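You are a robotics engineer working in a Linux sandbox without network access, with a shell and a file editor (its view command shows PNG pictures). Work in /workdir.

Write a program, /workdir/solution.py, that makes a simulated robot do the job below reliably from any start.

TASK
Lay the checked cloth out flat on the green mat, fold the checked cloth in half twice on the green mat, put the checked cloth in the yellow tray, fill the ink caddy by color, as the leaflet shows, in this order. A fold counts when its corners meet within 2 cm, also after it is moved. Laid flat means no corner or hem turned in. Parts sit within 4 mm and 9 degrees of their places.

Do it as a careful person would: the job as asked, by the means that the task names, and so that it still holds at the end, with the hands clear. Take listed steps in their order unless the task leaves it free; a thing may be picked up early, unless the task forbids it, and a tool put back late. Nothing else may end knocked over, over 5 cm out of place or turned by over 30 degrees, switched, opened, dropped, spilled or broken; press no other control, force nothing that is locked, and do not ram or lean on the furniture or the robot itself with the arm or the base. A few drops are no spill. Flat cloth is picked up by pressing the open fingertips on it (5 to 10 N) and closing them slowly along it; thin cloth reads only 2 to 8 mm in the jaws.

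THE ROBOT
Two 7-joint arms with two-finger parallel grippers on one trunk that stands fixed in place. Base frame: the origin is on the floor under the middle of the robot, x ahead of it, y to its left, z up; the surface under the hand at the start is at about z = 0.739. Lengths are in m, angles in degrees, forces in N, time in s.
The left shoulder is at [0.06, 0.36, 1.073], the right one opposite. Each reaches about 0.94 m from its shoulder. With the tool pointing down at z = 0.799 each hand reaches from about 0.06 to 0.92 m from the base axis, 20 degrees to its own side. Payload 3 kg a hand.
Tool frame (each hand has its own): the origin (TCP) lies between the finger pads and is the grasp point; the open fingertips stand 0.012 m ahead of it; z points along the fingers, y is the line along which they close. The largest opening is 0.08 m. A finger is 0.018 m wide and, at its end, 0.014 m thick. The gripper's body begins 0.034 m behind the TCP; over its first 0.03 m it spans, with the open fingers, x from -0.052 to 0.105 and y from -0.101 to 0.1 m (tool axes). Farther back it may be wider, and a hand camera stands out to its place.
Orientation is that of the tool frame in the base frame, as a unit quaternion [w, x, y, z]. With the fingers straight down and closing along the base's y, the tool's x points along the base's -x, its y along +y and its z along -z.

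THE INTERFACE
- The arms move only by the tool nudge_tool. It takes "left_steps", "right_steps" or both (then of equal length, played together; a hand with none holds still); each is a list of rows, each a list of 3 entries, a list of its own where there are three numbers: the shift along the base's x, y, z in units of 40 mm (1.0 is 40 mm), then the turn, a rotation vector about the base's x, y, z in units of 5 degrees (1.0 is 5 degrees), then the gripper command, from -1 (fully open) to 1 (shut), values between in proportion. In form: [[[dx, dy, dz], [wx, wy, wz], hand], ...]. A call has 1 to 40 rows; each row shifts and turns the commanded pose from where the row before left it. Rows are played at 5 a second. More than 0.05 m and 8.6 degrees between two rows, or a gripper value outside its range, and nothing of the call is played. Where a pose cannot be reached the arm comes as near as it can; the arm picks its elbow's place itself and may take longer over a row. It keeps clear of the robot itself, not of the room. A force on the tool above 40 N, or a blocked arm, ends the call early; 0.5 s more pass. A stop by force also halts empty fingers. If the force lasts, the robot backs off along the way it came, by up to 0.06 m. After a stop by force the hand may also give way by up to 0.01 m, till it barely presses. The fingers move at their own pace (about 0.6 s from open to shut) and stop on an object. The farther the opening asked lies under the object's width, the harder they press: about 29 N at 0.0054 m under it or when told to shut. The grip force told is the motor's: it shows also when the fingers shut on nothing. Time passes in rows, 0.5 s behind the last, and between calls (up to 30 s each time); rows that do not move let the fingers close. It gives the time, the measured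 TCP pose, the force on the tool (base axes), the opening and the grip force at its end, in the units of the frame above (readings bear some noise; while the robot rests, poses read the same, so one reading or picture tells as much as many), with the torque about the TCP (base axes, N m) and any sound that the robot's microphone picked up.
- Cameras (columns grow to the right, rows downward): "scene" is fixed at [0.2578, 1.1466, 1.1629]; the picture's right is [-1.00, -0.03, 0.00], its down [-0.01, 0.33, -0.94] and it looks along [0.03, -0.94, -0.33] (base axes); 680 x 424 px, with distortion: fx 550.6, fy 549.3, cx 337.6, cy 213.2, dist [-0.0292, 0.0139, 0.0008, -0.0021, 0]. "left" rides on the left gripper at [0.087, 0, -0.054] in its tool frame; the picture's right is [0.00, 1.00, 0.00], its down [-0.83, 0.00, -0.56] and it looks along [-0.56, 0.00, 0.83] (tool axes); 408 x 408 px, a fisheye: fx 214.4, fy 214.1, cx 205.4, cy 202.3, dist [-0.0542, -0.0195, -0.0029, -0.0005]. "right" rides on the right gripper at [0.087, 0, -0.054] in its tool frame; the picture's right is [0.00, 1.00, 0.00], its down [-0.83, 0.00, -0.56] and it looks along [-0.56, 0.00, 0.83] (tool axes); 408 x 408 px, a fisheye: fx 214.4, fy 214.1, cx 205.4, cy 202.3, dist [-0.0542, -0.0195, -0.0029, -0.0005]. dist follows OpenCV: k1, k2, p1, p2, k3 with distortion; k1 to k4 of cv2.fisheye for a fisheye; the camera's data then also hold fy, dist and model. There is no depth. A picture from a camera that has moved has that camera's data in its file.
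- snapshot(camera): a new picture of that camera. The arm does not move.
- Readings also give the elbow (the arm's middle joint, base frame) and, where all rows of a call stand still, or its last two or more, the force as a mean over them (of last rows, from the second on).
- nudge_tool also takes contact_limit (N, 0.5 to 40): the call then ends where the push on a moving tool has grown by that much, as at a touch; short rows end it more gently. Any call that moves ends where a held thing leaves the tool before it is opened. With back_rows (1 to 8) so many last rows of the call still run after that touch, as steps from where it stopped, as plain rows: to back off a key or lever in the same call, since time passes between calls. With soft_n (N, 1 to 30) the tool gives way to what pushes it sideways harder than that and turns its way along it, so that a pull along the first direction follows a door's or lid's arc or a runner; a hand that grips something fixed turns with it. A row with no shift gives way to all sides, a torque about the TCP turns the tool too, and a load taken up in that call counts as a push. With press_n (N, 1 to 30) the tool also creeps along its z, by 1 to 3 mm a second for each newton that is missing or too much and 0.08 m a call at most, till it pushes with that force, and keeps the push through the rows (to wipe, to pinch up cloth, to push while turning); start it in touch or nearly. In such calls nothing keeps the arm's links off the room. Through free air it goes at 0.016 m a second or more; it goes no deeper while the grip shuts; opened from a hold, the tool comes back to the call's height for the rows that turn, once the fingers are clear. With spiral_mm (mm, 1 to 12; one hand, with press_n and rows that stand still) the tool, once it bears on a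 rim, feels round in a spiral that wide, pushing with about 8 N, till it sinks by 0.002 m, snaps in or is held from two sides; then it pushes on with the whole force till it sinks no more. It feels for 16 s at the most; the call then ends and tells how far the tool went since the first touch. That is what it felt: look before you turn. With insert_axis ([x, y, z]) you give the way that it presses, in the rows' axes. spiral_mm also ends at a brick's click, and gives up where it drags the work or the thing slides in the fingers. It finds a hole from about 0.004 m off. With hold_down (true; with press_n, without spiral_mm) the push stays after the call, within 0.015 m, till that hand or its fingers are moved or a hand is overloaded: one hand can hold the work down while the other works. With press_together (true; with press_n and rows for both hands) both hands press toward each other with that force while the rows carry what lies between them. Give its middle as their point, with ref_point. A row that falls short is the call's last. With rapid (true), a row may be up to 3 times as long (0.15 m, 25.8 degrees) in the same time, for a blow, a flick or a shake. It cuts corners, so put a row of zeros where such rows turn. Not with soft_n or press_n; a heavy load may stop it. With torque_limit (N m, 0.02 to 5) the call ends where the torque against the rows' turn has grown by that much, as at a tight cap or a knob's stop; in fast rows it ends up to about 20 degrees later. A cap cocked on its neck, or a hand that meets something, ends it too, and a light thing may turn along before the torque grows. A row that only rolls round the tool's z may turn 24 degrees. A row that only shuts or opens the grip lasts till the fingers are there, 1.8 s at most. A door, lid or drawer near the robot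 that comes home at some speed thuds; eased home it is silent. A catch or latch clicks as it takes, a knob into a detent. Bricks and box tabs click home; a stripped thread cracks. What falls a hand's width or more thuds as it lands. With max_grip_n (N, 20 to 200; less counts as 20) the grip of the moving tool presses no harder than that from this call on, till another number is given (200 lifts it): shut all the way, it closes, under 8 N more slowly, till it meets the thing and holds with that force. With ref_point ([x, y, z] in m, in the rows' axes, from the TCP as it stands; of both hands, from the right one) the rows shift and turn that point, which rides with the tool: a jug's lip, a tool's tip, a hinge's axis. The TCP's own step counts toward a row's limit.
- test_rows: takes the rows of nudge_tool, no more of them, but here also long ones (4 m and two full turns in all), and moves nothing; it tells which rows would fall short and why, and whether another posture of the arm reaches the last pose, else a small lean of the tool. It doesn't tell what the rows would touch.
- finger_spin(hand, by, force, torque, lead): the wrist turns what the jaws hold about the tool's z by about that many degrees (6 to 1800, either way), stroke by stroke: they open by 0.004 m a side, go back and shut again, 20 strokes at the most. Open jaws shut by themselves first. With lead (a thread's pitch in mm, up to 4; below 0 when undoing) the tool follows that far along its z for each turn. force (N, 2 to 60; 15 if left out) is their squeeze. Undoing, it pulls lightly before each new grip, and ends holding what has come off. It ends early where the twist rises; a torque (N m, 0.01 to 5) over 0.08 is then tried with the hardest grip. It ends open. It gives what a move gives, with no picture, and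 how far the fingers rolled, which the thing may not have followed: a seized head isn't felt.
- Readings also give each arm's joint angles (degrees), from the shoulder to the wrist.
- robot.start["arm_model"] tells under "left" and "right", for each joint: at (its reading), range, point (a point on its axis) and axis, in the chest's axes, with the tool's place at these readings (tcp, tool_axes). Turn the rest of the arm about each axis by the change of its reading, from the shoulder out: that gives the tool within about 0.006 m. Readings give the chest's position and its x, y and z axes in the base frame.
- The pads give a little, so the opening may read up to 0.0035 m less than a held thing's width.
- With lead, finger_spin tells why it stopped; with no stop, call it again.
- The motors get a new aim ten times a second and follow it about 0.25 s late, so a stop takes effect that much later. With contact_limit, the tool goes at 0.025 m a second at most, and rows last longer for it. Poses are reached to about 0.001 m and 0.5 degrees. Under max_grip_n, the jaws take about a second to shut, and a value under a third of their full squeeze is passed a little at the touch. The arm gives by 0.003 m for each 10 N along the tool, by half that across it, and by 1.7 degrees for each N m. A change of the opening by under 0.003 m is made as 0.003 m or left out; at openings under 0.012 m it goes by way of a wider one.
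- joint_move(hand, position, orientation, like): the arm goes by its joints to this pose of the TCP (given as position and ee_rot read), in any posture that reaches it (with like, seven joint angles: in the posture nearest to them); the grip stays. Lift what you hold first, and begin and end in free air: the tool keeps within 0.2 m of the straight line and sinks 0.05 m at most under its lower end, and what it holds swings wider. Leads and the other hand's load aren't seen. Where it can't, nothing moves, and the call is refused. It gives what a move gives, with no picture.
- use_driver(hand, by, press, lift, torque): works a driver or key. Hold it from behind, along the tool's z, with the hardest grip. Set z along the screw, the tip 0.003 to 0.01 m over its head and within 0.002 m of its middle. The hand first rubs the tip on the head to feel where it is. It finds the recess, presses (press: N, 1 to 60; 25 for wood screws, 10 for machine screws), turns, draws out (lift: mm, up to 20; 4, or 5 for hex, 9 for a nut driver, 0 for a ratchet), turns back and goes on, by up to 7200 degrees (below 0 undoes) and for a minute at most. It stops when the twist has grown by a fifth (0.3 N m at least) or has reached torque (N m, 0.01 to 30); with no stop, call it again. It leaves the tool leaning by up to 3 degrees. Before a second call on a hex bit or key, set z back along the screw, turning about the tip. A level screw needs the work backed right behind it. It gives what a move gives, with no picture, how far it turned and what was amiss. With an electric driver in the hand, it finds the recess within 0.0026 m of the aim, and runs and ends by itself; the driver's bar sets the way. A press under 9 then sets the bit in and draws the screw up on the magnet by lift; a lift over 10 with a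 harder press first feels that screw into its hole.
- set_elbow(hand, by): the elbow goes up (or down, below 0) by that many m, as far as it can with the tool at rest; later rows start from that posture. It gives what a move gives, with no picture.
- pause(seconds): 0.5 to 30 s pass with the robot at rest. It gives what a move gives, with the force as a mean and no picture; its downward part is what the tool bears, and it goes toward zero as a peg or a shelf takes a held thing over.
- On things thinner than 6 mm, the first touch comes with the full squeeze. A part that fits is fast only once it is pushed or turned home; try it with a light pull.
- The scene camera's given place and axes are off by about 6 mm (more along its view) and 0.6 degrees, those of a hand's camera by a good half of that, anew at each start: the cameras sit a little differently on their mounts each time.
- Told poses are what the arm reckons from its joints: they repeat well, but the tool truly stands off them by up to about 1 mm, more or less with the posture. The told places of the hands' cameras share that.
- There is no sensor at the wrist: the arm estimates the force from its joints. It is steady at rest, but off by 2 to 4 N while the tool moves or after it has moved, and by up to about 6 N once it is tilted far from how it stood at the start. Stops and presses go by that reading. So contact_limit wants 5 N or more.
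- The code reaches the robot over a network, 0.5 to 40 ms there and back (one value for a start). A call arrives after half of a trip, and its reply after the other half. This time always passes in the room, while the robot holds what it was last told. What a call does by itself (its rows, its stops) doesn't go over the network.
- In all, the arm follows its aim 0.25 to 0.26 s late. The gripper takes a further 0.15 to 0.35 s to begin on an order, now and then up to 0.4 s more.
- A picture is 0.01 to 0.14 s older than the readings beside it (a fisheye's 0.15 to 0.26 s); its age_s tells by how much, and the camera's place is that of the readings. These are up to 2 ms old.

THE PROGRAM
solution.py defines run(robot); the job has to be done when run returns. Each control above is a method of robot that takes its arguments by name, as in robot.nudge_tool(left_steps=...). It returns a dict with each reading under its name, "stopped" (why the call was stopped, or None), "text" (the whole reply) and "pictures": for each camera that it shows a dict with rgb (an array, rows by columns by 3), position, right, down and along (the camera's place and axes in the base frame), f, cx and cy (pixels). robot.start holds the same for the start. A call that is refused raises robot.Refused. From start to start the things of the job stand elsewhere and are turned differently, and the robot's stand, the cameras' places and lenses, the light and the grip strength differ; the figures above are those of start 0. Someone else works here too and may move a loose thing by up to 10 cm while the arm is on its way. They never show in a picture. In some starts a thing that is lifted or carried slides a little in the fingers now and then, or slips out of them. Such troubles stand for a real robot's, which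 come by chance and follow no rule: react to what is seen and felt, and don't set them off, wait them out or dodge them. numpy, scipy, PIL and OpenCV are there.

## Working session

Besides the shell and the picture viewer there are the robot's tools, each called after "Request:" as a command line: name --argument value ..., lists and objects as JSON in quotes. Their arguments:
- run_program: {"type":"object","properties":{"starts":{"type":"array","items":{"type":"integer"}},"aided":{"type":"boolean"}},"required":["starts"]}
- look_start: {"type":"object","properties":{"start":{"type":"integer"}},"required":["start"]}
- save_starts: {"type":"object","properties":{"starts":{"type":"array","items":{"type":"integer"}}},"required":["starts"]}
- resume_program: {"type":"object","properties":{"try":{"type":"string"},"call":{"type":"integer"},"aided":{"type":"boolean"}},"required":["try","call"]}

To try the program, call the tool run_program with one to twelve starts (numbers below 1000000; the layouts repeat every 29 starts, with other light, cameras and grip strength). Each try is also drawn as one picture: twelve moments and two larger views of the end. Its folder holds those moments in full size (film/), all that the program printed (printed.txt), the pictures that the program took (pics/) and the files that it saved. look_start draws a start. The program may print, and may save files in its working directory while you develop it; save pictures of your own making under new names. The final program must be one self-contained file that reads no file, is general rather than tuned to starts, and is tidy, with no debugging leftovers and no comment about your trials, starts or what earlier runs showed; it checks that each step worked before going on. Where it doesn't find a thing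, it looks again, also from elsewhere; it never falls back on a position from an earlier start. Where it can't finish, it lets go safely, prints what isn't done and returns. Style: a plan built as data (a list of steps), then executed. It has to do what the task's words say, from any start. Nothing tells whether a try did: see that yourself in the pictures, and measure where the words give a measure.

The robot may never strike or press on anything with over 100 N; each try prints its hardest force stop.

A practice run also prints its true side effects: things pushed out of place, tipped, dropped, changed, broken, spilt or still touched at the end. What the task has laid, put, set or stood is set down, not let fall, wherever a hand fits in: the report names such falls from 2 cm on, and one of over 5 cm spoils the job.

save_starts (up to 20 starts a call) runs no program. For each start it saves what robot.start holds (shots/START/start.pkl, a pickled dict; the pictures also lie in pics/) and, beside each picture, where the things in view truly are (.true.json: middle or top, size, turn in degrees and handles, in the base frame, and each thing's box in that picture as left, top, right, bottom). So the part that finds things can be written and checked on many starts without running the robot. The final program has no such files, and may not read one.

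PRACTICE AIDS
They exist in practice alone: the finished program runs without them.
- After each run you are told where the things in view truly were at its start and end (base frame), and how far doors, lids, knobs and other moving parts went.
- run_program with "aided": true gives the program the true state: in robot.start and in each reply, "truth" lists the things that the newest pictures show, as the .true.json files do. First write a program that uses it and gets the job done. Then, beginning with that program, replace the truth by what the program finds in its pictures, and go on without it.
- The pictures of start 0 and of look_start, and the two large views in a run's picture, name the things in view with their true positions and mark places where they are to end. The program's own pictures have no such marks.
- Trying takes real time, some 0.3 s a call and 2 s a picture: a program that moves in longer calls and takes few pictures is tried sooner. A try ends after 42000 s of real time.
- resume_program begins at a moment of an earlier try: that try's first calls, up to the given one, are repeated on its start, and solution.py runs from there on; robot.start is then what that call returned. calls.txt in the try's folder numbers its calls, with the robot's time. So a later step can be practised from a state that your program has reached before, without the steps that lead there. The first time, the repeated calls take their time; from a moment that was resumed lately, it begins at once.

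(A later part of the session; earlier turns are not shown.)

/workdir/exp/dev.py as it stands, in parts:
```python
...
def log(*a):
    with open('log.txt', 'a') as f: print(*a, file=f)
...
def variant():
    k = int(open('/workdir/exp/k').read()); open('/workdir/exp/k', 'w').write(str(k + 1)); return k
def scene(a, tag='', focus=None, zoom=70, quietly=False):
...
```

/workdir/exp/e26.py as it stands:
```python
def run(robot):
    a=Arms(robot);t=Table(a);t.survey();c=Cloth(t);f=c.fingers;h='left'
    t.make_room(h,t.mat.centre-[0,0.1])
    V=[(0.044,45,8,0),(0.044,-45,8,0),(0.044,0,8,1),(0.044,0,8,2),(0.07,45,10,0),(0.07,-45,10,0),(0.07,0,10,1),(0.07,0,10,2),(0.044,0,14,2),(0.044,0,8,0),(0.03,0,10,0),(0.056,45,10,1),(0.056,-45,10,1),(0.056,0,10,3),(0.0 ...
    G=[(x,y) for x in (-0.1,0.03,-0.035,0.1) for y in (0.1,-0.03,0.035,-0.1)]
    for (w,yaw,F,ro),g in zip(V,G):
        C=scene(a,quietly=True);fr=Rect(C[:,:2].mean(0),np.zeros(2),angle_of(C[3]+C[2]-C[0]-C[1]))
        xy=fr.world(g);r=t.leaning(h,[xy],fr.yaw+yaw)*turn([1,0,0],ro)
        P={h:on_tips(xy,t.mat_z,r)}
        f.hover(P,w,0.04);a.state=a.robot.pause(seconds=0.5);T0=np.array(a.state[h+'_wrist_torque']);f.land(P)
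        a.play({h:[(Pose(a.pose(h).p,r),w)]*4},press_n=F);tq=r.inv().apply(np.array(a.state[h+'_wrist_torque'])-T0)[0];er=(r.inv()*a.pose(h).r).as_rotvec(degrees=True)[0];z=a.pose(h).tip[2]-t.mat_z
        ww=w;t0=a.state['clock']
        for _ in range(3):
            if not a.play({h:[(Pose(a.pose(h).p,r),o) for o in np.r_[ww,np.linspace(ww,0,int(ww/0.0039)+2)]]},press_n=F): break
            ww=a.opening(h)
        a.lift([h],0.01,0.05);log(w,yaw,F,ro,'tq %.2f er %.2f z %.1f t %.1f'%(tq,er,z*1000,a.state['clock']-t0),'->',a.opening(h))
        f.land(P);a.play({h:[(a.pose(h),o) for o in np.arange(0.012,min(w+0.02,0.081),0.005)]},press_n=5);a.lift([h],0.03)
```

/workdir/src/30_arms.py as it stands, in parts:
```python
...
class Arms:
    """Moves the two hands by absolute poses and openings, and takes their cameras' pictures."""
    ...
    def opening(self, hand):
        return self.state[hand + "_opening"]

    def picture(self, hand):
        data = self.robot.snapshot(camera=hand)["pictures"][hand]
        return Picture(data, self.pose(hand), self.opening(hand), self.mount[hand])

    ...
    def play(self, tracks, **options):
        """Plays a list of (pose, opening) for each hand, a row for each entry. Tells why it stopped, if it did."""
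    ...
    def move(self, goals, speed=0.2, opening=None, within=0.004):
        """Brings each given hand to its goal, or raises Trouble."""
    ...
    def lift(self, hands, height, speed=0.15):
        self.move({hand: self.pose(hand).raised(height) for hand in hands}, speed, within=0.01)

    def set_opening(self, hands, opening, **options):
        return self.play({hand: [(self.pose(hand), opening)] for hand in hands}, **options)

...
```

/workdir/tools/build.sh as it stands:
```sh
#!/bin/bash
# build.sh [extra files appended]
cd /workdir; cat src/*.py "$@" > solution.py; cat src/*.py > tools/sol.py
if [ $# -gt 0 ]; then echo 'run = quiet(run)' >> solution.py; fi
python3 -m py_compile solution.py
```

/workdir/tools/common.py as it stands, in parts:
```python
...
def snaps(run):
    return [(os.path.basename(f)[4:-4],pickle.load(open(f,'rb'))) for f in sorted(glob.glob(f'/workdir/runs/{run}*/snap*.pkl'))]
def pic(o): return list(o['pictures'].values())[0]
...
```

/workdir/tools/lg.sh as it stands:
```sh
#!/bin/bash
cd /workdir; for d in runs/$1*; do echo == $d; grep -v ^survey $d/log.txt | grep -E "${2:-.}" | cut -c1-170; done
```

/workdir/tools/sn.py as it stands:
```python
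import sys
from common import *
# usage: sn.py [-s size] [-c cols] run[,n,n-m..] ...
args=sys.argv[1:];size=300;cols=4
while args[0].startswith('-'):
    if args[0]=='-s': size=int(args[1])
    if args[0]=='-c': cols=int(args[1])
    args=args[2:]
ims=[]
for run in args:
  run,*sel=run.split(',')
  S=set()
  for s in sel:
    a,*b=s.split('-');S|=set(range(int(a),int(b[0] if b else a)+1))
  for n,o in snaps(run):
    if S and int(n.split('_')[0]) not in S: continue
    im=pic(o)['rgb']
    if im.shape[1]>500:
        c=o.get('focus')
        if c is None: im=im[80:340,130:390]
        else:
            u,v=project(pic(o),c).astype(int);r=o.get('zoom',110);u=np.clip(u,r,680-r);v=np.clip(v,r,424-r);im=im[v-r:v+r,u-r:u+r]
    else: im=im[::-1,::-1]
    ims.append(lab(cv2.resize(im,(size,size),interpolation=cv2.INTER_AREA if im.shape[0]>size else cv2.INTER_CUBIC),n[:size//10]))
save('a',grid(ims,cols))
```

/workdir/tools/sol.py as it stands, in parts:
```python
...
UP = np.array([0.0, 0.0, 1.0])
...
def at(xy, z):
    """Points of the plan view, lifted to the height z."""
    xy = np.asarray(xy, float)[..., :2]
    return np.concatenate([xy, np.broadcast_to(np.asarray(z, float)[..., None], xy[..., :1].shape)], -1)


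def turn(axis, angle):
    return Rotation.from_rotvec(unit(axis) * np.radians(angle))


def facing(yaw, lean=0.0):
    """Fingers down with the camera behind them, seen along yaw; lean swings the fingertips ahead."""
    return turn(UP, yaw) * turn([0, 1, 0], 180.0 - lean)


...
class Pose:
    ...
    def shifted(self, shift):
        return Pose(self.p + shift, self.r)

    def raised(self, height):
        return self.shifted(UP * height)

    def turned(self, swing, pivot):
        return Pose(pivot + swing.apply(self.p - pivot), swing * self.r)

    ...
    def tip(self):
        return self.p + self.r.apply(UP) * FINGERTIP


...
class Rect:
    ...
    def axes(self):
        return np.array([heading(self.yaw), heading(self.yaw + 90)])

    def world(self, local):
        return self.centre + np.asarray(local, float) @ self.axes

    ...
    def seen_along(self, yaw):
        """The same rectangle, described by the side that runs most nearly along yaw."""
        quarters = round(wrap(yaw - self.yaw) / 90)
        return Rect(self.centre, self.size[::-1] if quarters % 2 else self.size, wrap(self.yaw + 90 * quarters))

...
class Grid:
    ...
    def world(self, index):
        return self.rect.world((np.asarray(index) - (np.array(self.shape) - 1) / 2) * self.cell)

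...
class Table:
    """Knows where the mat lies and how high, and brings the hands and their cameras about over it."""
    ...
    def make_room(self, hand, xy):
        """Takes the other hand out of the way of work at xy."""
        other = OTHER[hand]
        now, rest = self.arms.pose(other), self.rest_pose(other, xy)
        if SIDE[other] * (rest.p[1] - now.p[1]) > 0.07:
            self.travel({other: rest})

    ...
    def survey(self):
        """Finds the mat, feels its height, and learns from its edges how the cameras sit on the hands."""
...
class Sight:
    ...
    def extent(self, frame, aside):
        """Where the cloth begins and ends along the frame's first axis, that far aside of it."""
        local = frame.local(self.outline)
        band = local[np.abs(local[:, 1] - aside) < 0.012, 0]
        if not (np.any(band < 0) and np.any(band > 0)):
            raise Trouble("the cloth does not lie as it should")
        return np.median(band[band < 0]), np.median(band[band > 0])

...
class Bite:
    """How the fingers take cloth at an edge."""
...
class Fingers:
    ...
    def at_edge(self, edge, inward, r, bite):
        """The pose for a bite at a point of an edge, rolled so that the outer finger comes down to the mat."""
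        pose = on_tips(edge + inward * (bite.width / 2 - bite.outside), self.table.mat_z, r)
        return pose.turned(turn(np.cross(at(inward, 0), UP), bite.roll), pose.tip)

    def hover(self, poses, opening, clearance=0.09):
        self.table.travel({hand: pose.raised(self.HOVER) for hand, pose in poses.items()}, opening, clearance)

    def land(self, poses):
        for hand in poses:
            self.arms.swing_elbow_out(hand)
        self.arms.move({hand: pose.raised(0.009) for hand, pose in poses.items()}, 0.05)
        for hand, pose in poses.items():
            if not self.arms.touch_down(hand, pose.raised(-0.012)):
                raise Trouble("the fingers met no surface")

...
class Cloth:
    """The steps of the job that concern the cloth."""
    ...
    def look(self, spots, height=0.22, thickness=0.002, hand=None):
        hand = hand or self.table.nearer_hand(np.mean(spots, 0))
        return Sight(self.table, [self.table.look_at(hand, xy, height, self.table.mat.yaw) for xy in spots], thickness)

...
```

Request:
run_program --starts '[0,1,2,5,7,12,17,28]' --aided true

```text
start 0: the program ran to its end; ended at 263 s after 141 calls; force stops 0; side effects: none; picture: runs/056_start0/film.png
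truly, at the start (base frame, m): checked cloth middle [0.328, 0.424, 0.734], its own corners [[0.221, 0.569, 0.667], [0.217, 0.268, 0.691], [0.48, 0.283, 0.742], [0.459, 0.585, 0.74]], 89% lying open; green mat top [0.433, 0.11, 0.741], turned -91.0 degrees; yellow tray top [0.581, 0.479, 0.743], turned -79.0 degrees; pink ink cube middle [0.265, -0.217, 0.75], turned -97.0 degrees; pink dauber middle [0.362, -0.264, 0.765], turned -29.0 degrees; pink ink refill middle [0.402, -0.15, 0.769], turned -87.0 degrees; yellow ink cube middle [0.3, -0.275, 0.75], turned 171.0 degrees; yellow dauber middle [0.316, -0.115, 0.765], turned -15.0 degrees; yellow ink refill middle [0.414, -0.245, 0.769], turned -78.0 degrees; blue ink cube middle [0.259, -0.155, 0.75], turned 32.0 degrees; blue dauber middle [0.318, -0.182, 0.765], turned -92.0 degrees; blue ink refill middle [0.356, -0.317, 0.769], turned -41.0 degrees; ink caddy leaflet middle [0.772, -0.036, 0.872], turned -104.0 degrees; oak ink caddy middle [0.526, -0.216, 0.75], turned -91.0 degrees; yellow tray middle [0.581, 0.479, 0.753], turned -79.0 degrees
truly, at the end (base frame, m): checked cloth middle [0.581, 0.479, 0.749], its own corners [[0.668, 0.427, 0.762], [0.664, 0.42, 0.744], [0.66, 0.42, 0.746], [0.654, 0.414, 0.761]], 26% lying open; green mat top [0.433, 0.11, 0.741], turned -91.0 degrees; yellow tray top [0.581, 0.479, 0.743], turned -79.0 degrees; pink ink cube middle [0.265, -0.217, 0.75], turned -97.0 degrees; pink dauber middle [0.362, -0.264, 0.765], turned -29.0 degrees; pink ink refill middle [0.402, -0.15, 0.769], turned -87.0 degrees; yellow ink cube middle [0.3, -0.275, 0.75], turned 171.0 degrees; yellow dauber middle [0.316, -0.115, 0.765], turned -15.0 degrees; yellow ink refill middle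 [0.414, -0.245, 0.769], turned -78.0 degrees; blue ink cube middle [0.259, -0.155, 0.75], turned 32.0 degrees; blue dauber middle [0.318, -0.182, 0.765], turned -92.0 degrees; blue ink refill middle [0.356, -0.317, 0.769], turned -41.0 degrees; yellow tray middle [0.581, 0.479, 0.753], turned -79.0 degrees; folded blue baby t-shirt middle [0.438, 0.704, 0.768]; folded blue baby t-shirt middle [0.432, 0.698, 0.749]; oak ink caddy middle [0.526, -0.216, 0.75], turned -91.0 degrees

start 1: the program ran to its end; ended at 235 s after 135 calls; force stops 0; side effects: none; picture: runs/056_start1/film.png
truly, at the start (base frame, m): checked cloth middle [0.368, 0.483, 0.728], its own corners [[0.255, 0.632, 0.669], [0.271, 0.331, 0.674], [0.52, 0.344, 0.736], [0.498, 0.645, 0.734]], 88% lying open; green mat top [0.493, 0.154, 0.735], turned -87.0 degrees; yellow tray top [0.636, 0.489, 0.737], turned -98.0 degrees; pink ink cube middle [0.346, -0.169, 0.744], turned 147.0 degrees; pink dauber middle [0.404, -0.158, 0.759], turned 121.0 degrees; pink ink refill middle [0.467, -0.12, 0.763], turned -83.0 degrees; yellow ink cube middle [0.329, -0.251, 0.744], turned -7.0 degrees; yellow dauber middle [0.39, -0.102, 0.759], turned -155.0 degrees; yellow ink refill middle [0.459, -0.168, 0.763], turned -171.0 degrees; blue ink cube middle [0.455, -0.219, 0.744], turned 49.0 degrees; blue dauber middle [0.397, -0.262, 0.759], turned -72.0 degrees; blue ink refill middle [0.464, -0.279, 0.763], turned -136.0 degrees; yellow tray middle [0.636, 0.489, 0.747], turned -98.0 degrees; oak ink caddy middle [0.605, -0.166, 0.744], turned -87.0 degrees; folded blue baby t-shirt middle [0.462, 0.747, 0.762]
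truly, at the end (base frame, m): checked cloth middle [0.638, 0.48, 0.741], its own corners [[0.707, 0.411, 0.743], [0.697, 0.398, 0.738], [0.696, 0.398, 0.74], [0.694, 0.401, 0.744]], 27% lying open; green mat top [0.493, 0.154, 0.735], turned -87.0 degrees; yellow tray top [0.636, 0.489, 0.737], turned -98.0 degrees; pink ink cube middle [0.346, -0.169, 0.744], turned 147.0 degrees; pink dauber middle [0.404, -0.158, 0.759], turned 121.0 degrees; pink ink refill middle [0.467, -0.12, 0.763], turned -83.0 degrees; yellow ink cube middle [0.329, -0.251, 0.744], turned -7.0 degrees; yellow dauber middle [0.39, -0.102, 0.759], turned -155.0 degrees; yellow ink refill middle [0.459, -0.168, 0.763], turned -171.0 degrees; blue ink cube middle [0.455, -0.219, 0.744], turned 49.0 degrees; blue dauber middle [0.397, -0.262, 0.759], turned -72.0 degrees; blue ink refill middle [0.464, -0.279, 0.763], turned -136.0 degrees; yellow tray middle [0.636, 0.489, 0.747], turned -98.0 degrees; folded blue baby t-shirt middle [0.462, 0.747, 0.762]; folded blue baby t-shirt middle [0.457, 0.741, 0.743]; oak ink caddy middle [0.605, -0.166, 0.744], turned -87.0 degrees

start 2: the program ran to its end; ended at 265 s after 147 calls; force stops 0; side effects: none; picture: runs/056_start2/film.png
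truly, at the start (base frame, m): checked cloth middle [0.51, 0.307, 0.736], its own corners [[0.386, 0.465, 0.695], [0.42, 0.168, 0.667], [0.654, 0.159, 0.744], [0.639, 0.458, 0.761]], 86% lying open; green mat top [0.653, 0.005, 0.743], turned -84.0 degrees; yellow tray top [0.749, 0.385, 0.745], turned -82.0 degrees; pink ink cube middle [0.603, -0.45, 0.751], turned 2.0 degrees; pink dauber middle [0.613, -0.398, 0.767], turned -86.0 degrees; pink ink refill middle [0.542, -0.25, 0.771], turned 33.0 degrees; yellow ink cube middle [0.528, -0.401, 0.751], turned -85.0 degrees; yellow dauber middle [0.556, -0.331, 0.767], turned 116.0 degrees; yellow ink refill middle [0.657, -0.344, 0.771], turned 4.0 degrees; blue ink cube middle [0.61, -0.257, 0.751], turned 98.0 degrees; blue dauber middle [0.659, -0.257, 0.767], turned -86.0 degrees; blue ink refill middle [0.683, -0.407, 0.771], turned -60.0 degrees; yellow tray middle [0.749, 0.385, 0.755], turned -82.0 degrees; oak ink caddy middle [0.786, -0.307, 0.752], turned -84.0 degrees
truly, at the end (base frame, m): checked cloth middle [0.745, 0.382, 0.75], its own corners [[0.826, 0.319, 0.756], [0.823, 0.315, 0.746], [0.824, 0.318, 0.747], [0.807, 0.31, 0.75]], 26% lying open; green mat top [0.653, 0.005, 0.743], turned -84.0 degrees; yellow tray top [0.749, 0.385, 0.745], turned -82.0 degrees; pink ink cube middle [0.603, -0.45, 0.751], turned 2.0 degrees; pink dauber middle [0.613, -0.398, 0.767], turned -86.0 degrees; pink ink refill middle [0.542, -0.25, 0.771], turned 33.0 degrees; yellow ink cube middle [0.528, -0.401, 0.751], turned -85.0 degrees; yellow dauber middle [0.556, -0.331, 0.767], turned 116.0 degrees; yellow ink refill middle [0.657, -0.344, 0.771], turned 4.0 degrees; blue ink cube middle [0.61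, -0.257, 0.751], turned 98.0 degrees; blue dauber middle [0.659, -0.257, 0.767], turned -86.0 degrees; blue ink refill middle [0.683, -0.407, 0.771], turned -60.0 degrees; yellow tray middle [0.749, 0.385, 0.755], turned -82.0 degrees; folded blue baby t-shirt middle [0.584, 0.595, 0.769]; folded blue baby t-shirt middle [0.579, 0.588, 0.75]; ink caddy leaflet middle [0.969, 0.036, 0.873], turned -89.0 degrees

start 5: the program ran to its end; ended at 292 s after 153 calls; force stops 0; side effects: none; picture: runs/056_start5/film.png
truly, at the start (base frame, m): checked cloth middle [0.365, 0.325, 0.732], its own corners [[0.281, 0.491, 0.668], [0.256, 0.192, 0.665], [0.488, 0.16, 0.743], [0.519, 0.461, 0.741]], 83% lying open; green mat top [0.449, -0.013, 0.742], turned -96.0 degrees; yellow tray top [0.659, 0.288, 0.744], turned -105.0 degrees; pink ink cube middle [0.335, -0.282, 0.75], turned 35.0 degrees; pink dauber middle [0.379, -0.371, 0.766], turned 0.0 degrees; pink ink refill middle [0.405, -0.255, 0.77], turned 51.0 degrees; yellow ink cube middle [0.23, -0.397, 0.75], turned 109.0 degrees; yellow dauber middle [0.276, -0.313, 0.766], turned -92.0 degrees; yellow ink refill middle [0.304, -0.402, 0.77], turned 77.0 degrees; blue ink cube middle [0.276, -0.242, 0.75], turned -88.0 degrees; blue dauber middle [0.33, -0.348, 0.766], turned 88.0 degrees; blue ink refill middle [0.223, -0.264, 0.77], turned -114.0 degrees; ink caddy leaflet middle [0.771, -0.235, 0.873], turned -90.0 degrees; oak ink caddy middle [0.512, -0.346, 0.751], turned -96.0 degrees; yellow tray middle [0.659, 0.288, 0.754], turned -105.0 degrees
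truly, at the end (base frame, m): checked cloth middle [0.66, 0.281, 0.749], its own corners [[0.731, 0.206, 0.758], [0.718, 0.2, 0.745], [0.721, 0.2, 0.746], [0.713, 0.201, 0.755]], 26% lying open; green mat top [0.449, -0.013, 0.742], turned -96.0 degrees; yellow tray top [0.659, 0.288, 0.744], turned -105.0 degrees; pink ink cube middle [0.335, -0.282, 0.75], turned 35.0 degrees; pink dauber middle [0.379, -0.371, 0.766], turned 0.0 degrees; pink ink refill middle [0.405, -0.255, 0.77], turned 51.0 degrees; yellow ink cube middle [0.23, -0.397, 0.75], turned 109.0 degrees; yellow dauber middle [0.276, -0.313, 0.766], turned -92.0 degrees; yellow ink refill middle [0.304, -0.402, 0.77], turned 77.0 degrees; blue ink cube middle [0.276, -0.242, 0.75], turned -88.0 degrees; blue dauber middle [0.33, -0.348, 0.766], turned 88.0 degrees; blue ink refill middle [0.223, -0.264, 0.77], turned -114.0 degrees; yellow tray middle [0.659, 0.288, 0.754], turned -105.0 degrees; oak ink caddy middle [0.512, -0.346, 0.751], turned -96.0 degrees; folded blue baby t-shirt middle [0.505, 0.579, 0.769]; folded blue baby t-shirt middle [0.499, 0.573, 0.749]

start 7: the program ran to its end; ended at 59 s after 38 calls; force stops 0; side effects: none; picture: runs/056_start7/film.png
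truly, at the start (base frame, m): checked cloth middle [0.627, 0.322, 0.735], its own corners [[0.534, 0.498, 0.689], [0.515, 0.198, 0.665], [0.743, 0.151, 0.744], [0.79, 0.45, 0.742]], 86% lying open; green mat top [0.715, -0.021, 0.743], turned -94.0 degrees; yellow tray top [0.883, 0.296, 0.745], turned -95.0 degrees; pink ink cube middle [0.62, -0.446, 0.752], turned -3.0 degrees; pink dauber middle [0.556, -0.293, 0.767], turned -155.0 degrees; pink ink refill middle [0.558, -0.361, 0.771], turned -154.0 degrees; yellow ink cube middle [0.538, -0.417, 0.752], turned -50.0 degrees; yellow dauber middle [0.646, -0.24, 0.767], turned 27.0 degrees; yellow ink refill middle [0.625, -0.372, 0.771], turned -96.0 degrees; blue ink cube middle [0.67, -0.396, 0.752], turned -172.0 degrees; blue dauber middle [0.661, -0.32, 0.767], turned 61.0 degrees; blue ink refill middle [0.673, -0.448, 0.771], turned -91.0 degrees; oak ink caddy middle [0.787, -0.352, 0.752], turned -94.0 degrees
truly, at the end (base frame, m): checked cloth middle [0.627, 0.321, 0.736], its own corners [[0.529, 0.497, 0.69], [0.511, 0.197, 0.666], [0.744, 0.15, 0.744], [0.789, 0.449, 0.742]], 89% lying open; green mat top [0.715, -0.021, 0.743], turned -94.0 degrees; yellow tray top [0.883, 0.296, 0.745], turned -95.0 degrees; yellow ink cube middle [0.538, -0.417, 0.752], turned -50.0 degrees; yellow dauber middle [0.646, -0.24, 0.767], turned 27.0 degrees; yellow tray middle [0.883, 0.296, 0.755], turned -95.0 degrees; folded blue baby t-shirt middle [0.75, 0.566, 0.751]; folded blue baby t-shirt middle [0.756, 0.572, 0.77]; ink caddy leaflet middle [1.033, -0.088, 0.874], turned -102.0 degrees
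CRASH Trouble('the cloth slipped from the fingers') [('run', 1116), ('lay_flat', 898), ('draw_onto_mat', 891), ('draw', 792)]

start 12: the program ran to its end; ended at 254 s after 146 calls; force stops 0; side effects: none; picture: runs/056_start12/film.png
truly, at the start (base frame, m): checked cloth middle [0.441, 0.434, 0.738], its own corners [[0.344, 0.607, 0.689], [0.335, 0.307, 0.666], [0.561, 0.266, 0.747], [0.599, 0.566, 0.745]], 85% lying open; green mat top [0.54, 0.103, 0.746], turned -93.0 degrees; yellow tray top [0.745, 0.434, 0.748], turned -125.0 degrees; pink ink cube middle [0.365, -0.214, 0.755], turned -98.0 degrees; pink dauber middle [0.48, -0.213, 0.77], turned -18.0 degrees; pink ink refill middle [0.495, -0.146, 0.774], turned 96.0 degrees; yellow ink cube middle [0.341, -0.272, 0.755], turned -107.0 degrees; yellow dauber middle [0.435, -0.129, 0.77], turned -92.0 degrees; yellow ink refill middle [0.409, -0.271, 0.774], turned 94.0 degrees; blue ink cube middle [0.375, -0.139, 0.755], turned 29.0 degrees; blue dauber middle [0.415, -0.318, 0.77], turned 17.0 degrees; blue ink refill middle [0.471, -0.264, 0.774], turned -155.0 degrees; oak ink caddy middle [0.622, -0.226, 0.755], turned -93.0 degrees; ink caddy leaflet middle [0.878, 0.006, 0.877], turned -106.0 degrees; yellow tray middle [0.745, 0.434, 0.758], turned -125.0 degrees; folded blue baby t-shirt middle [0.564, 0.697, 0.773]
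truly, at the end (base frame, m): checked cloth middle [0.774, 0.462, 0.755], its own corners [[0.862, 0.501, 0.749], [0.781, 0.348, 0.749], [0.77, 0.347, 0.751], [0.778, 0.369, 0.755]], 30% lying open; green mat top [0.54, 0.103, 0.746], turned -93.0 degrees; yellow tray top [0.763, 0.458, 0.748], turned -125.0 degrees; pink ink cube middle [0.365, -0.214, 0.755], turned -98.0 degrees; pink dauber middle [0.48, -0.213, 0.77], turned -18.0 degrees; pink ink refill middle [0.495, -0.146, 0.774], turned 96.0 degrees; yellow ink cube middle [0.341, -0.272, 0.755], turned -107.0 degrees; yellow dauber middle [0.435, -0.129, 0.77], turned -92.0 degrees; yellow ink refill middle [0.409, -0.271, 0.774], turned 94.0 degrees; blue ink cube middle [0.375, -0.139, 0.755], turned 29.0 degrees; blue dauber middle [0.415, -0.318, 0.77], turned 17.0 degrees; blue ink refill middle [0.471, -0.264, 0.774], turned -155.0 degrees; yellow tray middle [0.763, 0.458, 0.758], turned -125.0 degrees; folded blue baby t-shirt middle [0.564, 0.697, 0.773]; folded blue baby t-shirt middle [0.559, 0.691, 0.754]; oak ink caddy middle [0.622, -0.226, 0.755], turned -93.0 degrees

start 17: the program ran to its end; ended at 234 s after 134 calls; force stops 1, the hardest at 45 N; side effects: ink tray is still touched; ink cloth is still touched; picture: runs/056_start17/film.png
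truly, at the start (base frame, m): checked cloth middle [0.431, 0.513, 0.731], its own corners [[0.336, 0.67, 0.669], [0.327, 0.375, 0.664], [0.568, 0.362, 0.741], [0.575, 0.66, 0.738]], 85% lying open; green mat top [0.549, 0.167, 0.739], turned -89.0 degrees; yellow tray top [0.678, 0.545, 0.741], turned -98.0 degrees; pink ink cube middle [0.389, -0.11, 0.748], turned -92.0 degrees; pink dauber middle [0.464, -0.246, 0.763], turned -101.0 degrees; pink ink refill middle [0.484, -0.053, 0.767], turned 138.0 degrees; yellow ink cube middle [0.397, -0.203, 0.748], turned -113.0 degrees; yellow dauber middle [0.534, -0.082, 0.763], turned 20.0 degrees; yellow ink refill middle [0.521, -0.184, 0.767], turned -3.0 degrees; blue ink cube middle [0.463, -0.174, 0.748], turned 164.0 degrees; blue dauber middle [0.446, -0.112, 0.763], turned 83.0 degrees; blue ink refill middle [0.518, -0.238, 0.767], turned 103.0 degrees; oak ink caddy middle [0.65, -0.157, 0.748], turned -89.0 degrees; yellow tray middle [0.678, 0.545, 0.751], turned -98.0 degrees; ink caddy leaflet middle [0.881, -0.029, 0.87], turned -95.0 degrees
truly, at the end (base frame, m): checked cloth middle [0.684, 0.575, 0.753], its own corners [[0.778, 0.679, 0.781], [0.725, 0.464, 0.742], [0.726, 0.464, 0.744], [0.72, 0.488, 0.751]], 32% lying open; green mat top [0.549, 0.167, 0.739], turned -89.0 degrees; yellow tray top [0.678, 0.545, 0.741], turned -98.0 degrees; pink ink cube middle [0.389, -0.11, 0.748], turned -92.0 degrees; pink dauber middle [0.464, -0.246, 0.763], turned -101.0 degrees; pink ink refill middle [0.484, -0.053, 0.767], turned 138.0 degrees; yellow ink cube middle [0.397, -0.203, 0.748], turned -113.0 degrees; yellow dauber middle [0.534, -0.082, 0.763], turned 20.0 degrees; yellow ink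 refill middle [0.521, -0.184, 0.767], turned -3.0 degrees; blue ink cube middle [0.463, -0.174, 0.748], turned 164.0 degrees; blue dauber middle [0.446, -0.112, 0.763], turned 83.0 degrees; blue ink refill middle [0.518, -0.238, 0.767], turned 103.0 degrees; yellow tray middle [0.678, 0.545, 0.751], turned -98.0 degrees; folded blue baby t-shirt middle [0.538, 0.761, 0.766]; folded blue baby t-shirt middle [0.533, 0.755, 0.747]; oak ink caddy middle [0.65, -0.157, 0.748], turned -89.0 degrees
CRASH Trouble('a hand met something on its way') [('_w', 1083), ('stow', 1005), ('draw', 790), ('move', 371)]

start 28: the program ran to its end; ended at 262 s after 146 calls; force stops 0; side effects: none; picture: runs/056_start28/film.png
truly, at the start (base frame, m): checked cloth middle [0.561, 0.33, 0.733], its own corners [[0.45, 0.495, 0.686], [0.463, 0.194, 0.663], [0.694, 0.171, 0.742], [0.709, 0.473, 0.74]], 86% lying open; green mat top [0.681, -0.002, 0.741], turned -89.0 degrees; yellow tray top [0.885, 0.338, 0.743], turned -117.0 degrees; pink ink cube middle [0.545, -0.325, 0.75], turned 58.0 degrees; pink dauber middle [0.663, -0.229, 0.765], turned 109.0 degrees; pink ink refill middle [0.644, -0.383, 0.769], turned -14.0 degrees; yellow ink cube middle [0.53, -0.384, 0.75], turned -159.0 degrees; yellow dauber middle [0.637, -0.281, 0.765], turned -81.0 degrees; yellow ink refill middle [0.645, -0.325, 0.769], turned -84.0 degrees; blue ink cube middle [0.546, -0.264, 0.75], turned -85.0 degrees; blue dauber middle [0.602, -0.33, 0.765], turned -84.0 degrees; blue ink refill middle [0.671, -0.447, 0.769], turned 120.0 degrees; oak ink caddy middle [0.785, -0.325, 0.75], turned -89.0 degrees
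truly, at the end (base frame, m): checked cloth middle [0.886, 0.334, 0.75], its own corners [[0.917, 0.244, 0.749], [0.93, 0.265, 0.744], [0.91, 0.27, 0.744], [0.898, 0.251, 0.744]], 24% lying open; green mat top [0.681, -0.002, 0.741], turned -89.0 degrees; yellow tray top [0.885, 0.338, 0.743], turned -117.0 degrees; pink ink cube middle [0.545, -0.325, 0.75], turned 58.0 degrees; pink dauber middle [0.663, -0.229, 0.765], turned 109.0 degrees; pink ink refill middle [0.644, -0.383, 0.769], turned -14.0 degrees; yellow ink cube middle [0.53, -0.384, 0.75], turned -159.0 degrees; yellow dauber middle [0.637, -0.281, 0.765], turned -81.0 degrees; yellow ink refill middle [0.645, -0.325, 0.769], turned -84.0 degrees; blue ink cube middle [0.546, -0.264, 0.75], turned -85.0 degrees; blue dauber middle [0.602, -0.33, 0.765], turned -84.0 degrees; blue ink refill middle [0.671, -0.447, 0.769], turned 120.0 degrees; yellow tray middle [0.885, 0.338, 0.753], turned -117.0 degrees; folded blue baby t-shirt middle [0.664, 0.592, 0.768]; folded blue baby t-shirt middle [0.659, 0.586, 0.749]
```

```bash
cd /workdir && tools/lg.sh '056' 'pat|ALL4|HALF|!!' | grep -v stow$
```

```text
== runs/056_start0
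84 c50 #14 pat sides [304, 302, 300, 302] top 8 1.0
126 c73 #20 let_go HALF [[6,2,-2],[-1,-1,-2]] top 20 0.52
150 c82 #21 pat HALF [[11,4,-2],[6,1,-1]] top 12 0.53
178 c96 #24 pinch 4.9 HALF [[12,0,-10],[6,2,-1]] top 28 0.49
190 c102 #26 unroll_hem ALL4 26 [[-6,-2,1],[-12,-8,15],[-1,1,26]] top 29 0.26
208 c108 #27 pat ALL4 20 [[-5,-1,1],[-11,-6,14],[1,-2,20]] top 21 0.26
230 c122 #31 pinch 7.3 ALL4 21 [[-6,-1,1],[-12,-4,17],[3,5,17]] top 40 0.22
247 c131 #32 let_go ALL4 24 [[-4,2,2],[-11,-1,21],[7,10,18]] top 31 0.26
259 c136 #33 pat ALL4 21 [[-4,1,2],[-11,-4,17],[5,6,18]] top 28 0.26
263 c141 #35 stow ALL4 21 [[-4,1,2],[-11,-4,17],[5,6,18]] top 28 0.26
== runs/056_start1
81 c49 #14 pat sides [296, 303, 293, 302] top 13 1.0
118 c71 #20 let_go HALF [[9,4,-2],[-4,-4,-1]] top 16 0.52
136 c78 #21 pat HALF [[8,4,-2],[-4,-4,-1]] top 12 0.53
154 c90 #24 pinch 8.4 HALF [[7,4,-13],[-3,-4,-1]] top 34 0.48
164 c96 #26 unroll_hem ALL4 17 [[4,3,1],[-1,8,7],[10,12,8]] top 33 0.27
182 c102 #27 pat ALL4 14 [[3,1,1],[-1,6,6],[8,9,8]] top 14 0.27
204 c116 #31 pinch 5.9 ALL4 16 [[3,1,2],[-2,5,5],[7,13,6]] top 39 0.22
220 c125 #32 let_go ALL4 19 [[-1,0,2],[-4,6,6],[4,18,5]] top 32 0.25
232 c130 #33 pat ALL4 17 [[-1,0,2],[-3,3,6],[8,14,5]] top 23 0.27
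235 c135 #35 stow ALL4 17 [[-1,0,2],[-3,3,6],[8,14,5]] top 23 0.27
== runs/056_start12
84 c49 #14 pat sides [303, 303, 284, 299] top 7 1.0
134 c80 #21 let_go HALF [[8,6,-2],[8,2,-2]] top 24 0.5
152 c87 #22 pat HALF [[7,6,-2],[9,3,-2]] top 17 0.51
170 c100 #25 pinch 10.5 HALF [[11,5,-8],[9,2,-2]] top 35 0.47
199 c112 #28 pat sides [153, 170, 8, 24] top 20 0.35
250 c141 #34 pat sides [156, 173, 11, 23] top 49 0.3
== runs/056_start17
81 c49 #14 pat sides [304, 302, 297, 298] top 7 1.0
131 c80 #21 let_go HALF [[6,5,-2],[-4,-2,-1]] top 18 0.52
149 c87 #22 pat HALF [[8,5,-2],[-2,-3,-1]] top 12 0.52
168 c100 #25 pinch 9.8 HALF [[12,2,-3],[-2,-3,-1]] top 39 0.47
196 c112 #28 pat sides [207, 230, 3, 26] top 22 0.37
   !! 233.6 stow.draw.move.glide stopped in row 3 (left hand): the force on the tool passed its limit at 45 N (the readings are from after the stop); the commanded pose i
== runs/056_start2
84 c52 #14 pat sides [304, 302, 299, 300] top 7 1.0
128 c76 #20 let_go HALF [[7,3,-1],[-3,-3,0]] top 16 0.51
147 c83 #21 pat HALF [[10,3,-1],[-1,-3,-1]] top 13 0.53
171 c97 #24 pinch 5.3 HALF [[7,6,-12],[-2,-2,-1]] top 28 0.48
182 c103 #26 unroll_hem ALL4 14 [[1,2,1],[-2,-3,3],[9,0,11]] top 24 0.27
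205 c110 #27 pat ALL4 14 [[2,2,1],[-1,-3,3],[10,0,10]] top 18 0.27
233 c128 #31 pinch 6.4 ALL4 21 [[1,3,1],[-8,0,4],[11,7,10]] top 51 0.21
250 c137 #32 let_go ALL4 25 [[0,3,1],[-17,-2,5],[5,7,11]] top 31 0.26
261 c142 #33 pat ALL4 22 [[1,3,1],[-17,-3,4],[4,4,10]] top 25 0.26
265 c147 #35 stow ALL4 22 [[1,3,1],[-17,-3,4],[4,4,10]] top 25 0.26
== runs/056_start28
87 c52 #14 pat sides [303, 301, 270, 296] top 7 0.98
132 c76 #20 let_go HALF [[5,10,-2],[19,12,0]] top 23 0.5
150 c83 #21 pat HALF [[5,10,-2],[19,12,0]] top 15 0.51
170 c97 #24 pinch 3.2 HALF [[-5,10,-15],[19,12,0]] top 39 0.46
181 c103 #26 unroll_hem ALL4 22 [[-18,-13,0],[-11,-15,3],[-6,-15,7]] top 34 0.26
205 c110 #27 pat ALL4 22 [[-18,-13,0],[-11,-14,2],[-4,-15,3]] top 17 0.27
233 c128 #31 pinch 5.8 ALL4 22 [[-19,-11,1],[-12,-12,2],[-4,-10,5]] top 43 0.2
250 c137 #32 let_go ALL4 34 [[-20,-5,0],[-22,-26,3],[-1,-22,8]] top 36 0.23
   !! 257.7 _w.stow._w.pat left hand out of reach, approached as far as the arm can: row 21 (row 21: the arm is stretched; short by 0.028 m and 0.0 degrees)
258 c141 #33 pat ALL4 35 [[-20,-5,0],[-22,-27,0],[-2,-25,5]] top 32 0.24
262 c146 #35 stow ALL4 35 [[-20,-5,0],[-22,-27,0],[-2,-25,5]] top 32 0.24
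== runs/056_start5
96 c53 #14 pat sides [304, 303, 301, 301] top 9 1.0
149 c85 #21 let_go HALF [[10,0,-1],[-5,-4,-1]] top 18 0.53
168 c92 #22 pat HALF [[11,1,-2],[-2,-3,-1]] top 13 0.51
195 c105 #25 pinch 5.0 HALF [[5,17,-9],[-1,-3,-1]] top 37 0.48
210 c111 #27 unroll_hem ALL4 29 [[1,3,1],[-8,6,15],[8,18,21]] top 28 0.27
234 c118 #28 pat ALL4 17 [[2,3,1],[-7,2,9],[6,8,14]] top 21 0.27
260 c134 #32 pinch 7.2 ALL4 21 [[2,3,1],[-5,2,10],[9,13,14]] top 40 0.21
276 c143 #33 let_go ALL4 24 [[2,4,1],[-5,6,10],[11,15,14]] top 38 0.25
288 c148 #34 pat ALL4 19 [[3,1,1],[-5,0,10],[11,9,13]] top 27 0.26
291 c153 #36 stow ALL4 19 [[3,1,1],[-5,0,10],[11,9,13]] top 27 0.26
== runs/056_start7
   !! 56.6 lay_flat.draw_onto_mat._w.pinch right hand out of reach, approached as far as the arm can: row 1 (row 1: the arm is stretched; short by 0.0 m and 0.0 degrees)
```

```bash
cd /workdir && sed -i "s#/workdir/runs/{run}\*/snap#/workdir/runs/{run}'+('' if 'start' in run else '*')+f'/snap#" tools/common.py; for s in 12 17 1 2; do echo $s; grep -E "fold_again.fold|fold._w|_w.fold|fold.carry|pinch.move" runs/056_start$s/moves.txt | tail -6 | sed 's/array//g' | awk -F"'" '{print $1, $(NF-2), $(NF-1), $NF}' | cut -c1-110; done; cd tools; python3 sn.py -s 300 -c 5 056_start12,23-27 056_start17,23-27 056_start1,22-26
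```

```text
12
169.5 232 _w.pinch.move.glide {} ( , 2, ([0.5322, 0.2359, 0.7704]), ([0.5308, 0.2354, 0.7654]),  0.5 , 0.0105,
170.2 233 _w.pinch.move.glide {} ( , 1, ([0.5322, 0.2359, 0.7704]), ([0.5316, 0.2359, 0.7707]),  0.0 , 0.0105,
173.3 240 run.fold_again.fold.carry {} ( , 13, ([0.5226, 0.1304, 0.8587]), ([0.5229, 0.1302, 0.859 ]),  0.4 , 
176.1 247 run.fold_again.fold.carry {} ( , 11, ([0.5173, 0.0463, 0.7686]), ([0.518 , 0.0465, 0.7682]),  0.3 , 
179.6 254 fold_again.fold._w.unroll_hem {} ( , 13, ([ 0.513 , -0.0126,  0.7679]), ([ 0.5127, -0.0131,  0.7686]
222.6 323 _w.pinch.move.glide {} ( , 2, ([0.5452, 0.1273, 0.7722]), ([0.5441, 0.1274, 0.7686]),  0.7 , 0.0027,
17
166.9 217 _w.pinch.move.glide {} ( , 2, ([0.5404, 0.301 , 0.7638]), ([0.5388, 0.3004, 0.7596]),  0.1 , 0.0098,
167.6 218 _w.pinch.move.glide {} ( , 1, ([0.5404, 0.301 , 0.7638]), ([0.5404, 0.3004, 0.7643]),  0.5 , 0.0098,
170.8 225 run.fold_again.fold.carry {} ( , 13, ([0.543 , 0.1939, 0.8522]), ([0.5431, 0.1943, 0.8514]),  0.3 , 
173.7 232 run.fold_again.fold.carry {} ( , 11, ([0.5476, 0.1056, 0.762 ]), ([0.5476, 0.1057, 0.7623]),  0.3 , 
177.2 240 fold_again.fold._w.unroll_hem {} ( , 13, ([0.5503, 0.0465, 0.762 ]), ([0.5505, 0.047 , 0.7621]),  0.
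220.2 302 _w.pinch.move.glide {} ( , 2, ([0.5455, 0.201 , 0.7646]), ([0.5446, 0.2013, 0.7612]),  0.2 , 0.0029,
1
152.9 199 fold_again.fold._w.pinch { , 30, ([0.5331, 0.2889, 0.7493]), ([0.533 , 0.2881, 0.7493]),  0.4 , 0.00
153.8 201 _w.pinch.move.glide {} ( , 2, ([0.533 , 0.2881, 0.7593]), ([0.5326, 0.2882, 0.7565]),  0.1 , 0.0084,
156.9 208 run.fold_again.fold.carry {} ( , 13, ([0.5381, 0.1813, 0.846 ]), ([0.5377, 0.1814, 0.8465]),  0.2 , 
159.8 215 run.fold_again.fold.carry {} ( , 11, ([0.5447, 0.0957, 0.7569]), ([0.5455, 0.0953, 0.7572]),  0.3 , 
163.1 223 fold_again.fold._w.unroll_hem {} ( , 13, ([0.5493, 0.0361, 0.7569]), ([0.5492, 0.0365, 0.7576]),  0.
204.3 292 _w.pinch.move.glide {} ( , 2, ([0.5358, 0.1232, 0.7607]), ([0.5354, 0.123 , 0.7574]),  0.0 , 0.0059,
2
170.9 217 _w.pinch.move.glide {} ( , 2, ([0.5814, 0.1298, 0.767 ]), ([0.5808, 0.1296, 0.7634]),  0.3 , 0.0053,
174.0 225 run.fold_again.fold.carry {} ( , 13, ([0.5928, 0.0228, 0.8536]), ([0.5925, 0.0228, 0.8531]),  0.3 , 
176.9 234 run.fold_again.fold.carry {} ( , 11, ([ 0.6067, -0.069 ,  0.7651]), ([ 0.6081, -0.0692,  0.7678]),  
180.4 241 fold_again.fold._w.unroll_hem {} ( , 13, ([ 0.6163, -0.1279,  0.7675]), ([ 0.615 , -0.1279,  0.7663]
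232.2 314 _w.pinch.move.glide {} ( , 2, ([ 0.6191, -0.04  ,  0.768 ]), ([ 0.6181, -0.0399,  0.7641]),  0.2 , 0
232.9 316 _w.pinch.move.glide {} ( , 1, ([ 0.6191, -0.04  ,  0.768 ]), ([ 0.6196, -0.0406,  0.7689]),  0.2 , 0
```

View /workdir/v/a.png

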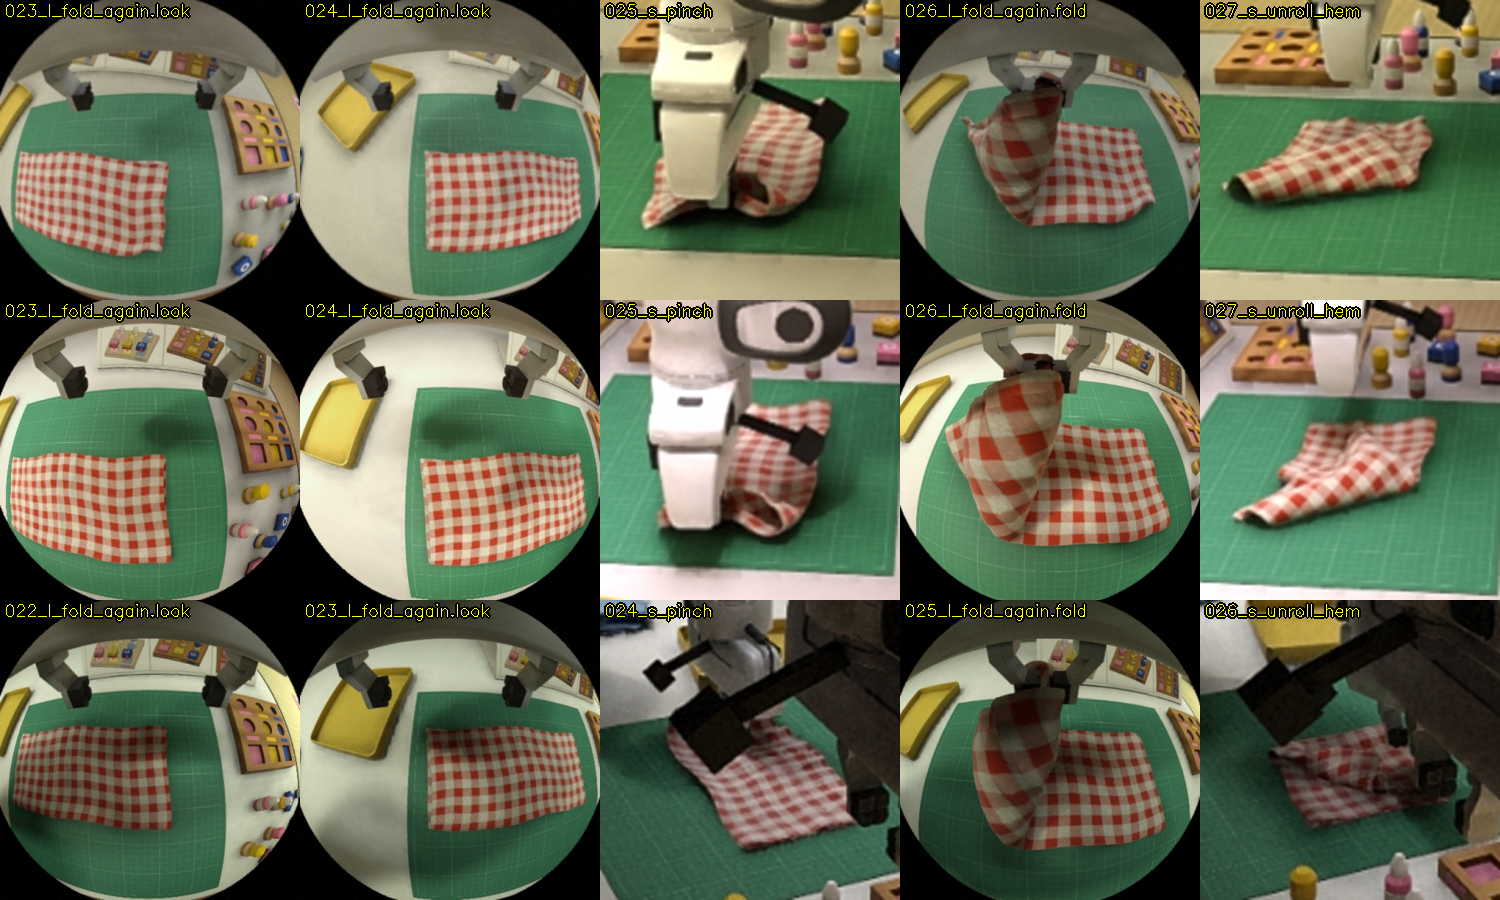

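```bash
cd /workdir && cat > exp/e24.py <<'E'
V=variant()
def scoop(f,hand,edge,inward,r,width,outside,rolls,pics=True,press=8):
    a=f.arms
    pose=f.at_edge(edge,inward,r,Bite(width,outside,rolls(width),0))
    f.hover({hand:pose},width);f.land({hand:pose})
    ax=np.cross(at(inward,0),UP);w=width
    for nxt in ((width-0.012,width-0.024,0.016,0.0) if pics else (0.0,)):
        p=a.pose(hand);tr=[]
        for o in np.linspace(w,nxt,int((w-nxt)/0.0039)+1).repeat(2):
            q=Pose(p.p,turn(ax,rolls(w))*r)
            tr.append((q.turned(turn(ax,rolls(o)-rolls(w)),q.tip).shifted(at(inward,0)*(w-o)/2),o))
        while a.play({hand:tr},press_n=press) and a.opening(hand)>nxt+0.003 and len(tr)>3: tr=[x for x in tr[1:] if x[1]<a.opening(hand)]
        w=nxt
        if pics: a.picture(hand)
        log('  z %.1f o %.1f'%(1000*(a.pose(hand).tip[2]-f.table.mat_z),1000*a.opening(hand)),a.state[hand+'_wrist_torque'])
    a.move({hand:a.pose(hand).raised(0.01)},0.05,0.0)
def run(robot):
    a=Arms(robot);t=Table(a);t.survey();c=Cloth(t);f=c.fingers;mat=t.mat;log('V',V)
    for k,way in enumerate((-90,90)):
        sight=c.look(mat.world(c.HOME+[[0.0,-0.12],[0.0,0.12]]),0.22,0.004,'left')
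        piece=sight.rect.seen_along(mat.yaw+way);hand='left';aside=0.02*-np.sign(way)
        t.make_room(hand,mat.world([0,-0.15]))
        hind,front=sight.extent(piece,aside)
        rolls=[lambda o:1.5,lambda o:min(8,np.degrees(0.0024/max(o,0.001)))][(V+k)%2]
        scoop(f,hand,piece.world([hind,aside]),piece.axes[0],facing(mat.yaw+180),0.052,0.005,rolls)
        p=a.pose(hand);a.move({hand:p.shifted(at(piece.axes[0]*0.04,0.07))},0.1);a.picture(hand);scene(a,'up')
        a.move({hand:p.raised(0.02)},0.1);a.set_opening([hand],0.06);a.lift([hand],0.06)
E
echo 0 > exp/k; tools/build.sh exp/dev.py exp/e24.py
```

```text
(no output)
```

Request:
resume_program --try "056_start17" --call 87 --aided true

```text
start 17: the program ran to its end; ended at 217 s after 49 calls; force stops 0; side effects: none; picture: runs/057_start17/film.png
truly, at the start (base frame, m): checked cloth middle [0.431, 0.513, 0.731], its own corners [[0.336, 0.67, 0.669], [0.327, 0.375, 0.664], [0.568, 0.362, 0.741], [0.575, 0.66, 0.738]], 85% lying open; green mat top [0.549, 0.167, 0.739], turned -89.0 degrees; yellow tray top [0.678, 0.545, 0.741], turned -98.0 degrees; pink ink cube middle [0.389, -0.11, 0.748], turned -92.0 degrees; pink dauber middle [0.464, -0.246, 0.763], turned -101.0 degrees; pink ink refill middle [0.484, -0.053, 0.767], turned 138.0 degrees; yellow ink cube middle [0.397, -0.203, 0.748], turned -113.0 degrees; yellow dauber middle [0.534, -0.082, 0.763], turned 20.0 degrees; yellow ink refill middle [0.521, -0.184, 0.767], turned -3.0 degrees; blue ink cube middle [0.463, -0.174, 0.748], turned 164.0 degrees; blue dauber middle [0.446, -0.112, 0.763], turned 83.0 degrees; blue ink refill middle [0.518, -0.238, 0.767], turned 103.0 degrees; oak ink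 caddy middle [0.65, -0.157, 0.748], turned -89.0 degrees; yellow tray middle [0.678, 0.545, 0.751], turned -98.0 degrees; ink caddy leaflet middle [0.881, -0.029, 0.87], turned -95.0 degrees
truly, at the end (base frame, m): checked cloth middle [0.526, 0.207, 0.742], its own corners [[0.586, 0.364, 0.74], [0.604, 0.065, 0.74], [0.596, 0.063, 0.745], [0.58, 0.36, 0.742]], 51% lying open; green mat top [0.549, 0.167, 0.739], turned -89.0 degrees; yellow tray top [0.678, 0.545, 0.741], turned -98.0 degrees; pink ink cube middle [0.389, -0.11, 0.748], turned -92.0 degrees; pink dauber middle [0.464, -0.246, 0.763], turned -101.0 degrees; pink ink refill middle [0.484, -0.053, 0.767], turned 138.0 degrees; yellow ink cube middle [0.397, -0.203, 0.748], turned -113.0 degrees; yellow dauber middle [0.534, -0.082, 0.763], turned 20.0 degrees; yellow ink refill middle [0.521, -0.184, 0.767], turned -3.0 degrees; blue ink cube middle [0.463, -0.174, 0.748], turned 164.0 degrees; blue dauber middle [0.446, -0.112, 0.763], turned 83.0 degrees; blue ink refill middle [0.518, -0.238, 0.767], turned 103.0 degrees; oak ink caddy middle [0.65, -0.157, 0.748], turned -89.0 degrees; ink caddy leaflet middle [0.881, -0.029, 0.87], turned -95.0 degrees
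```

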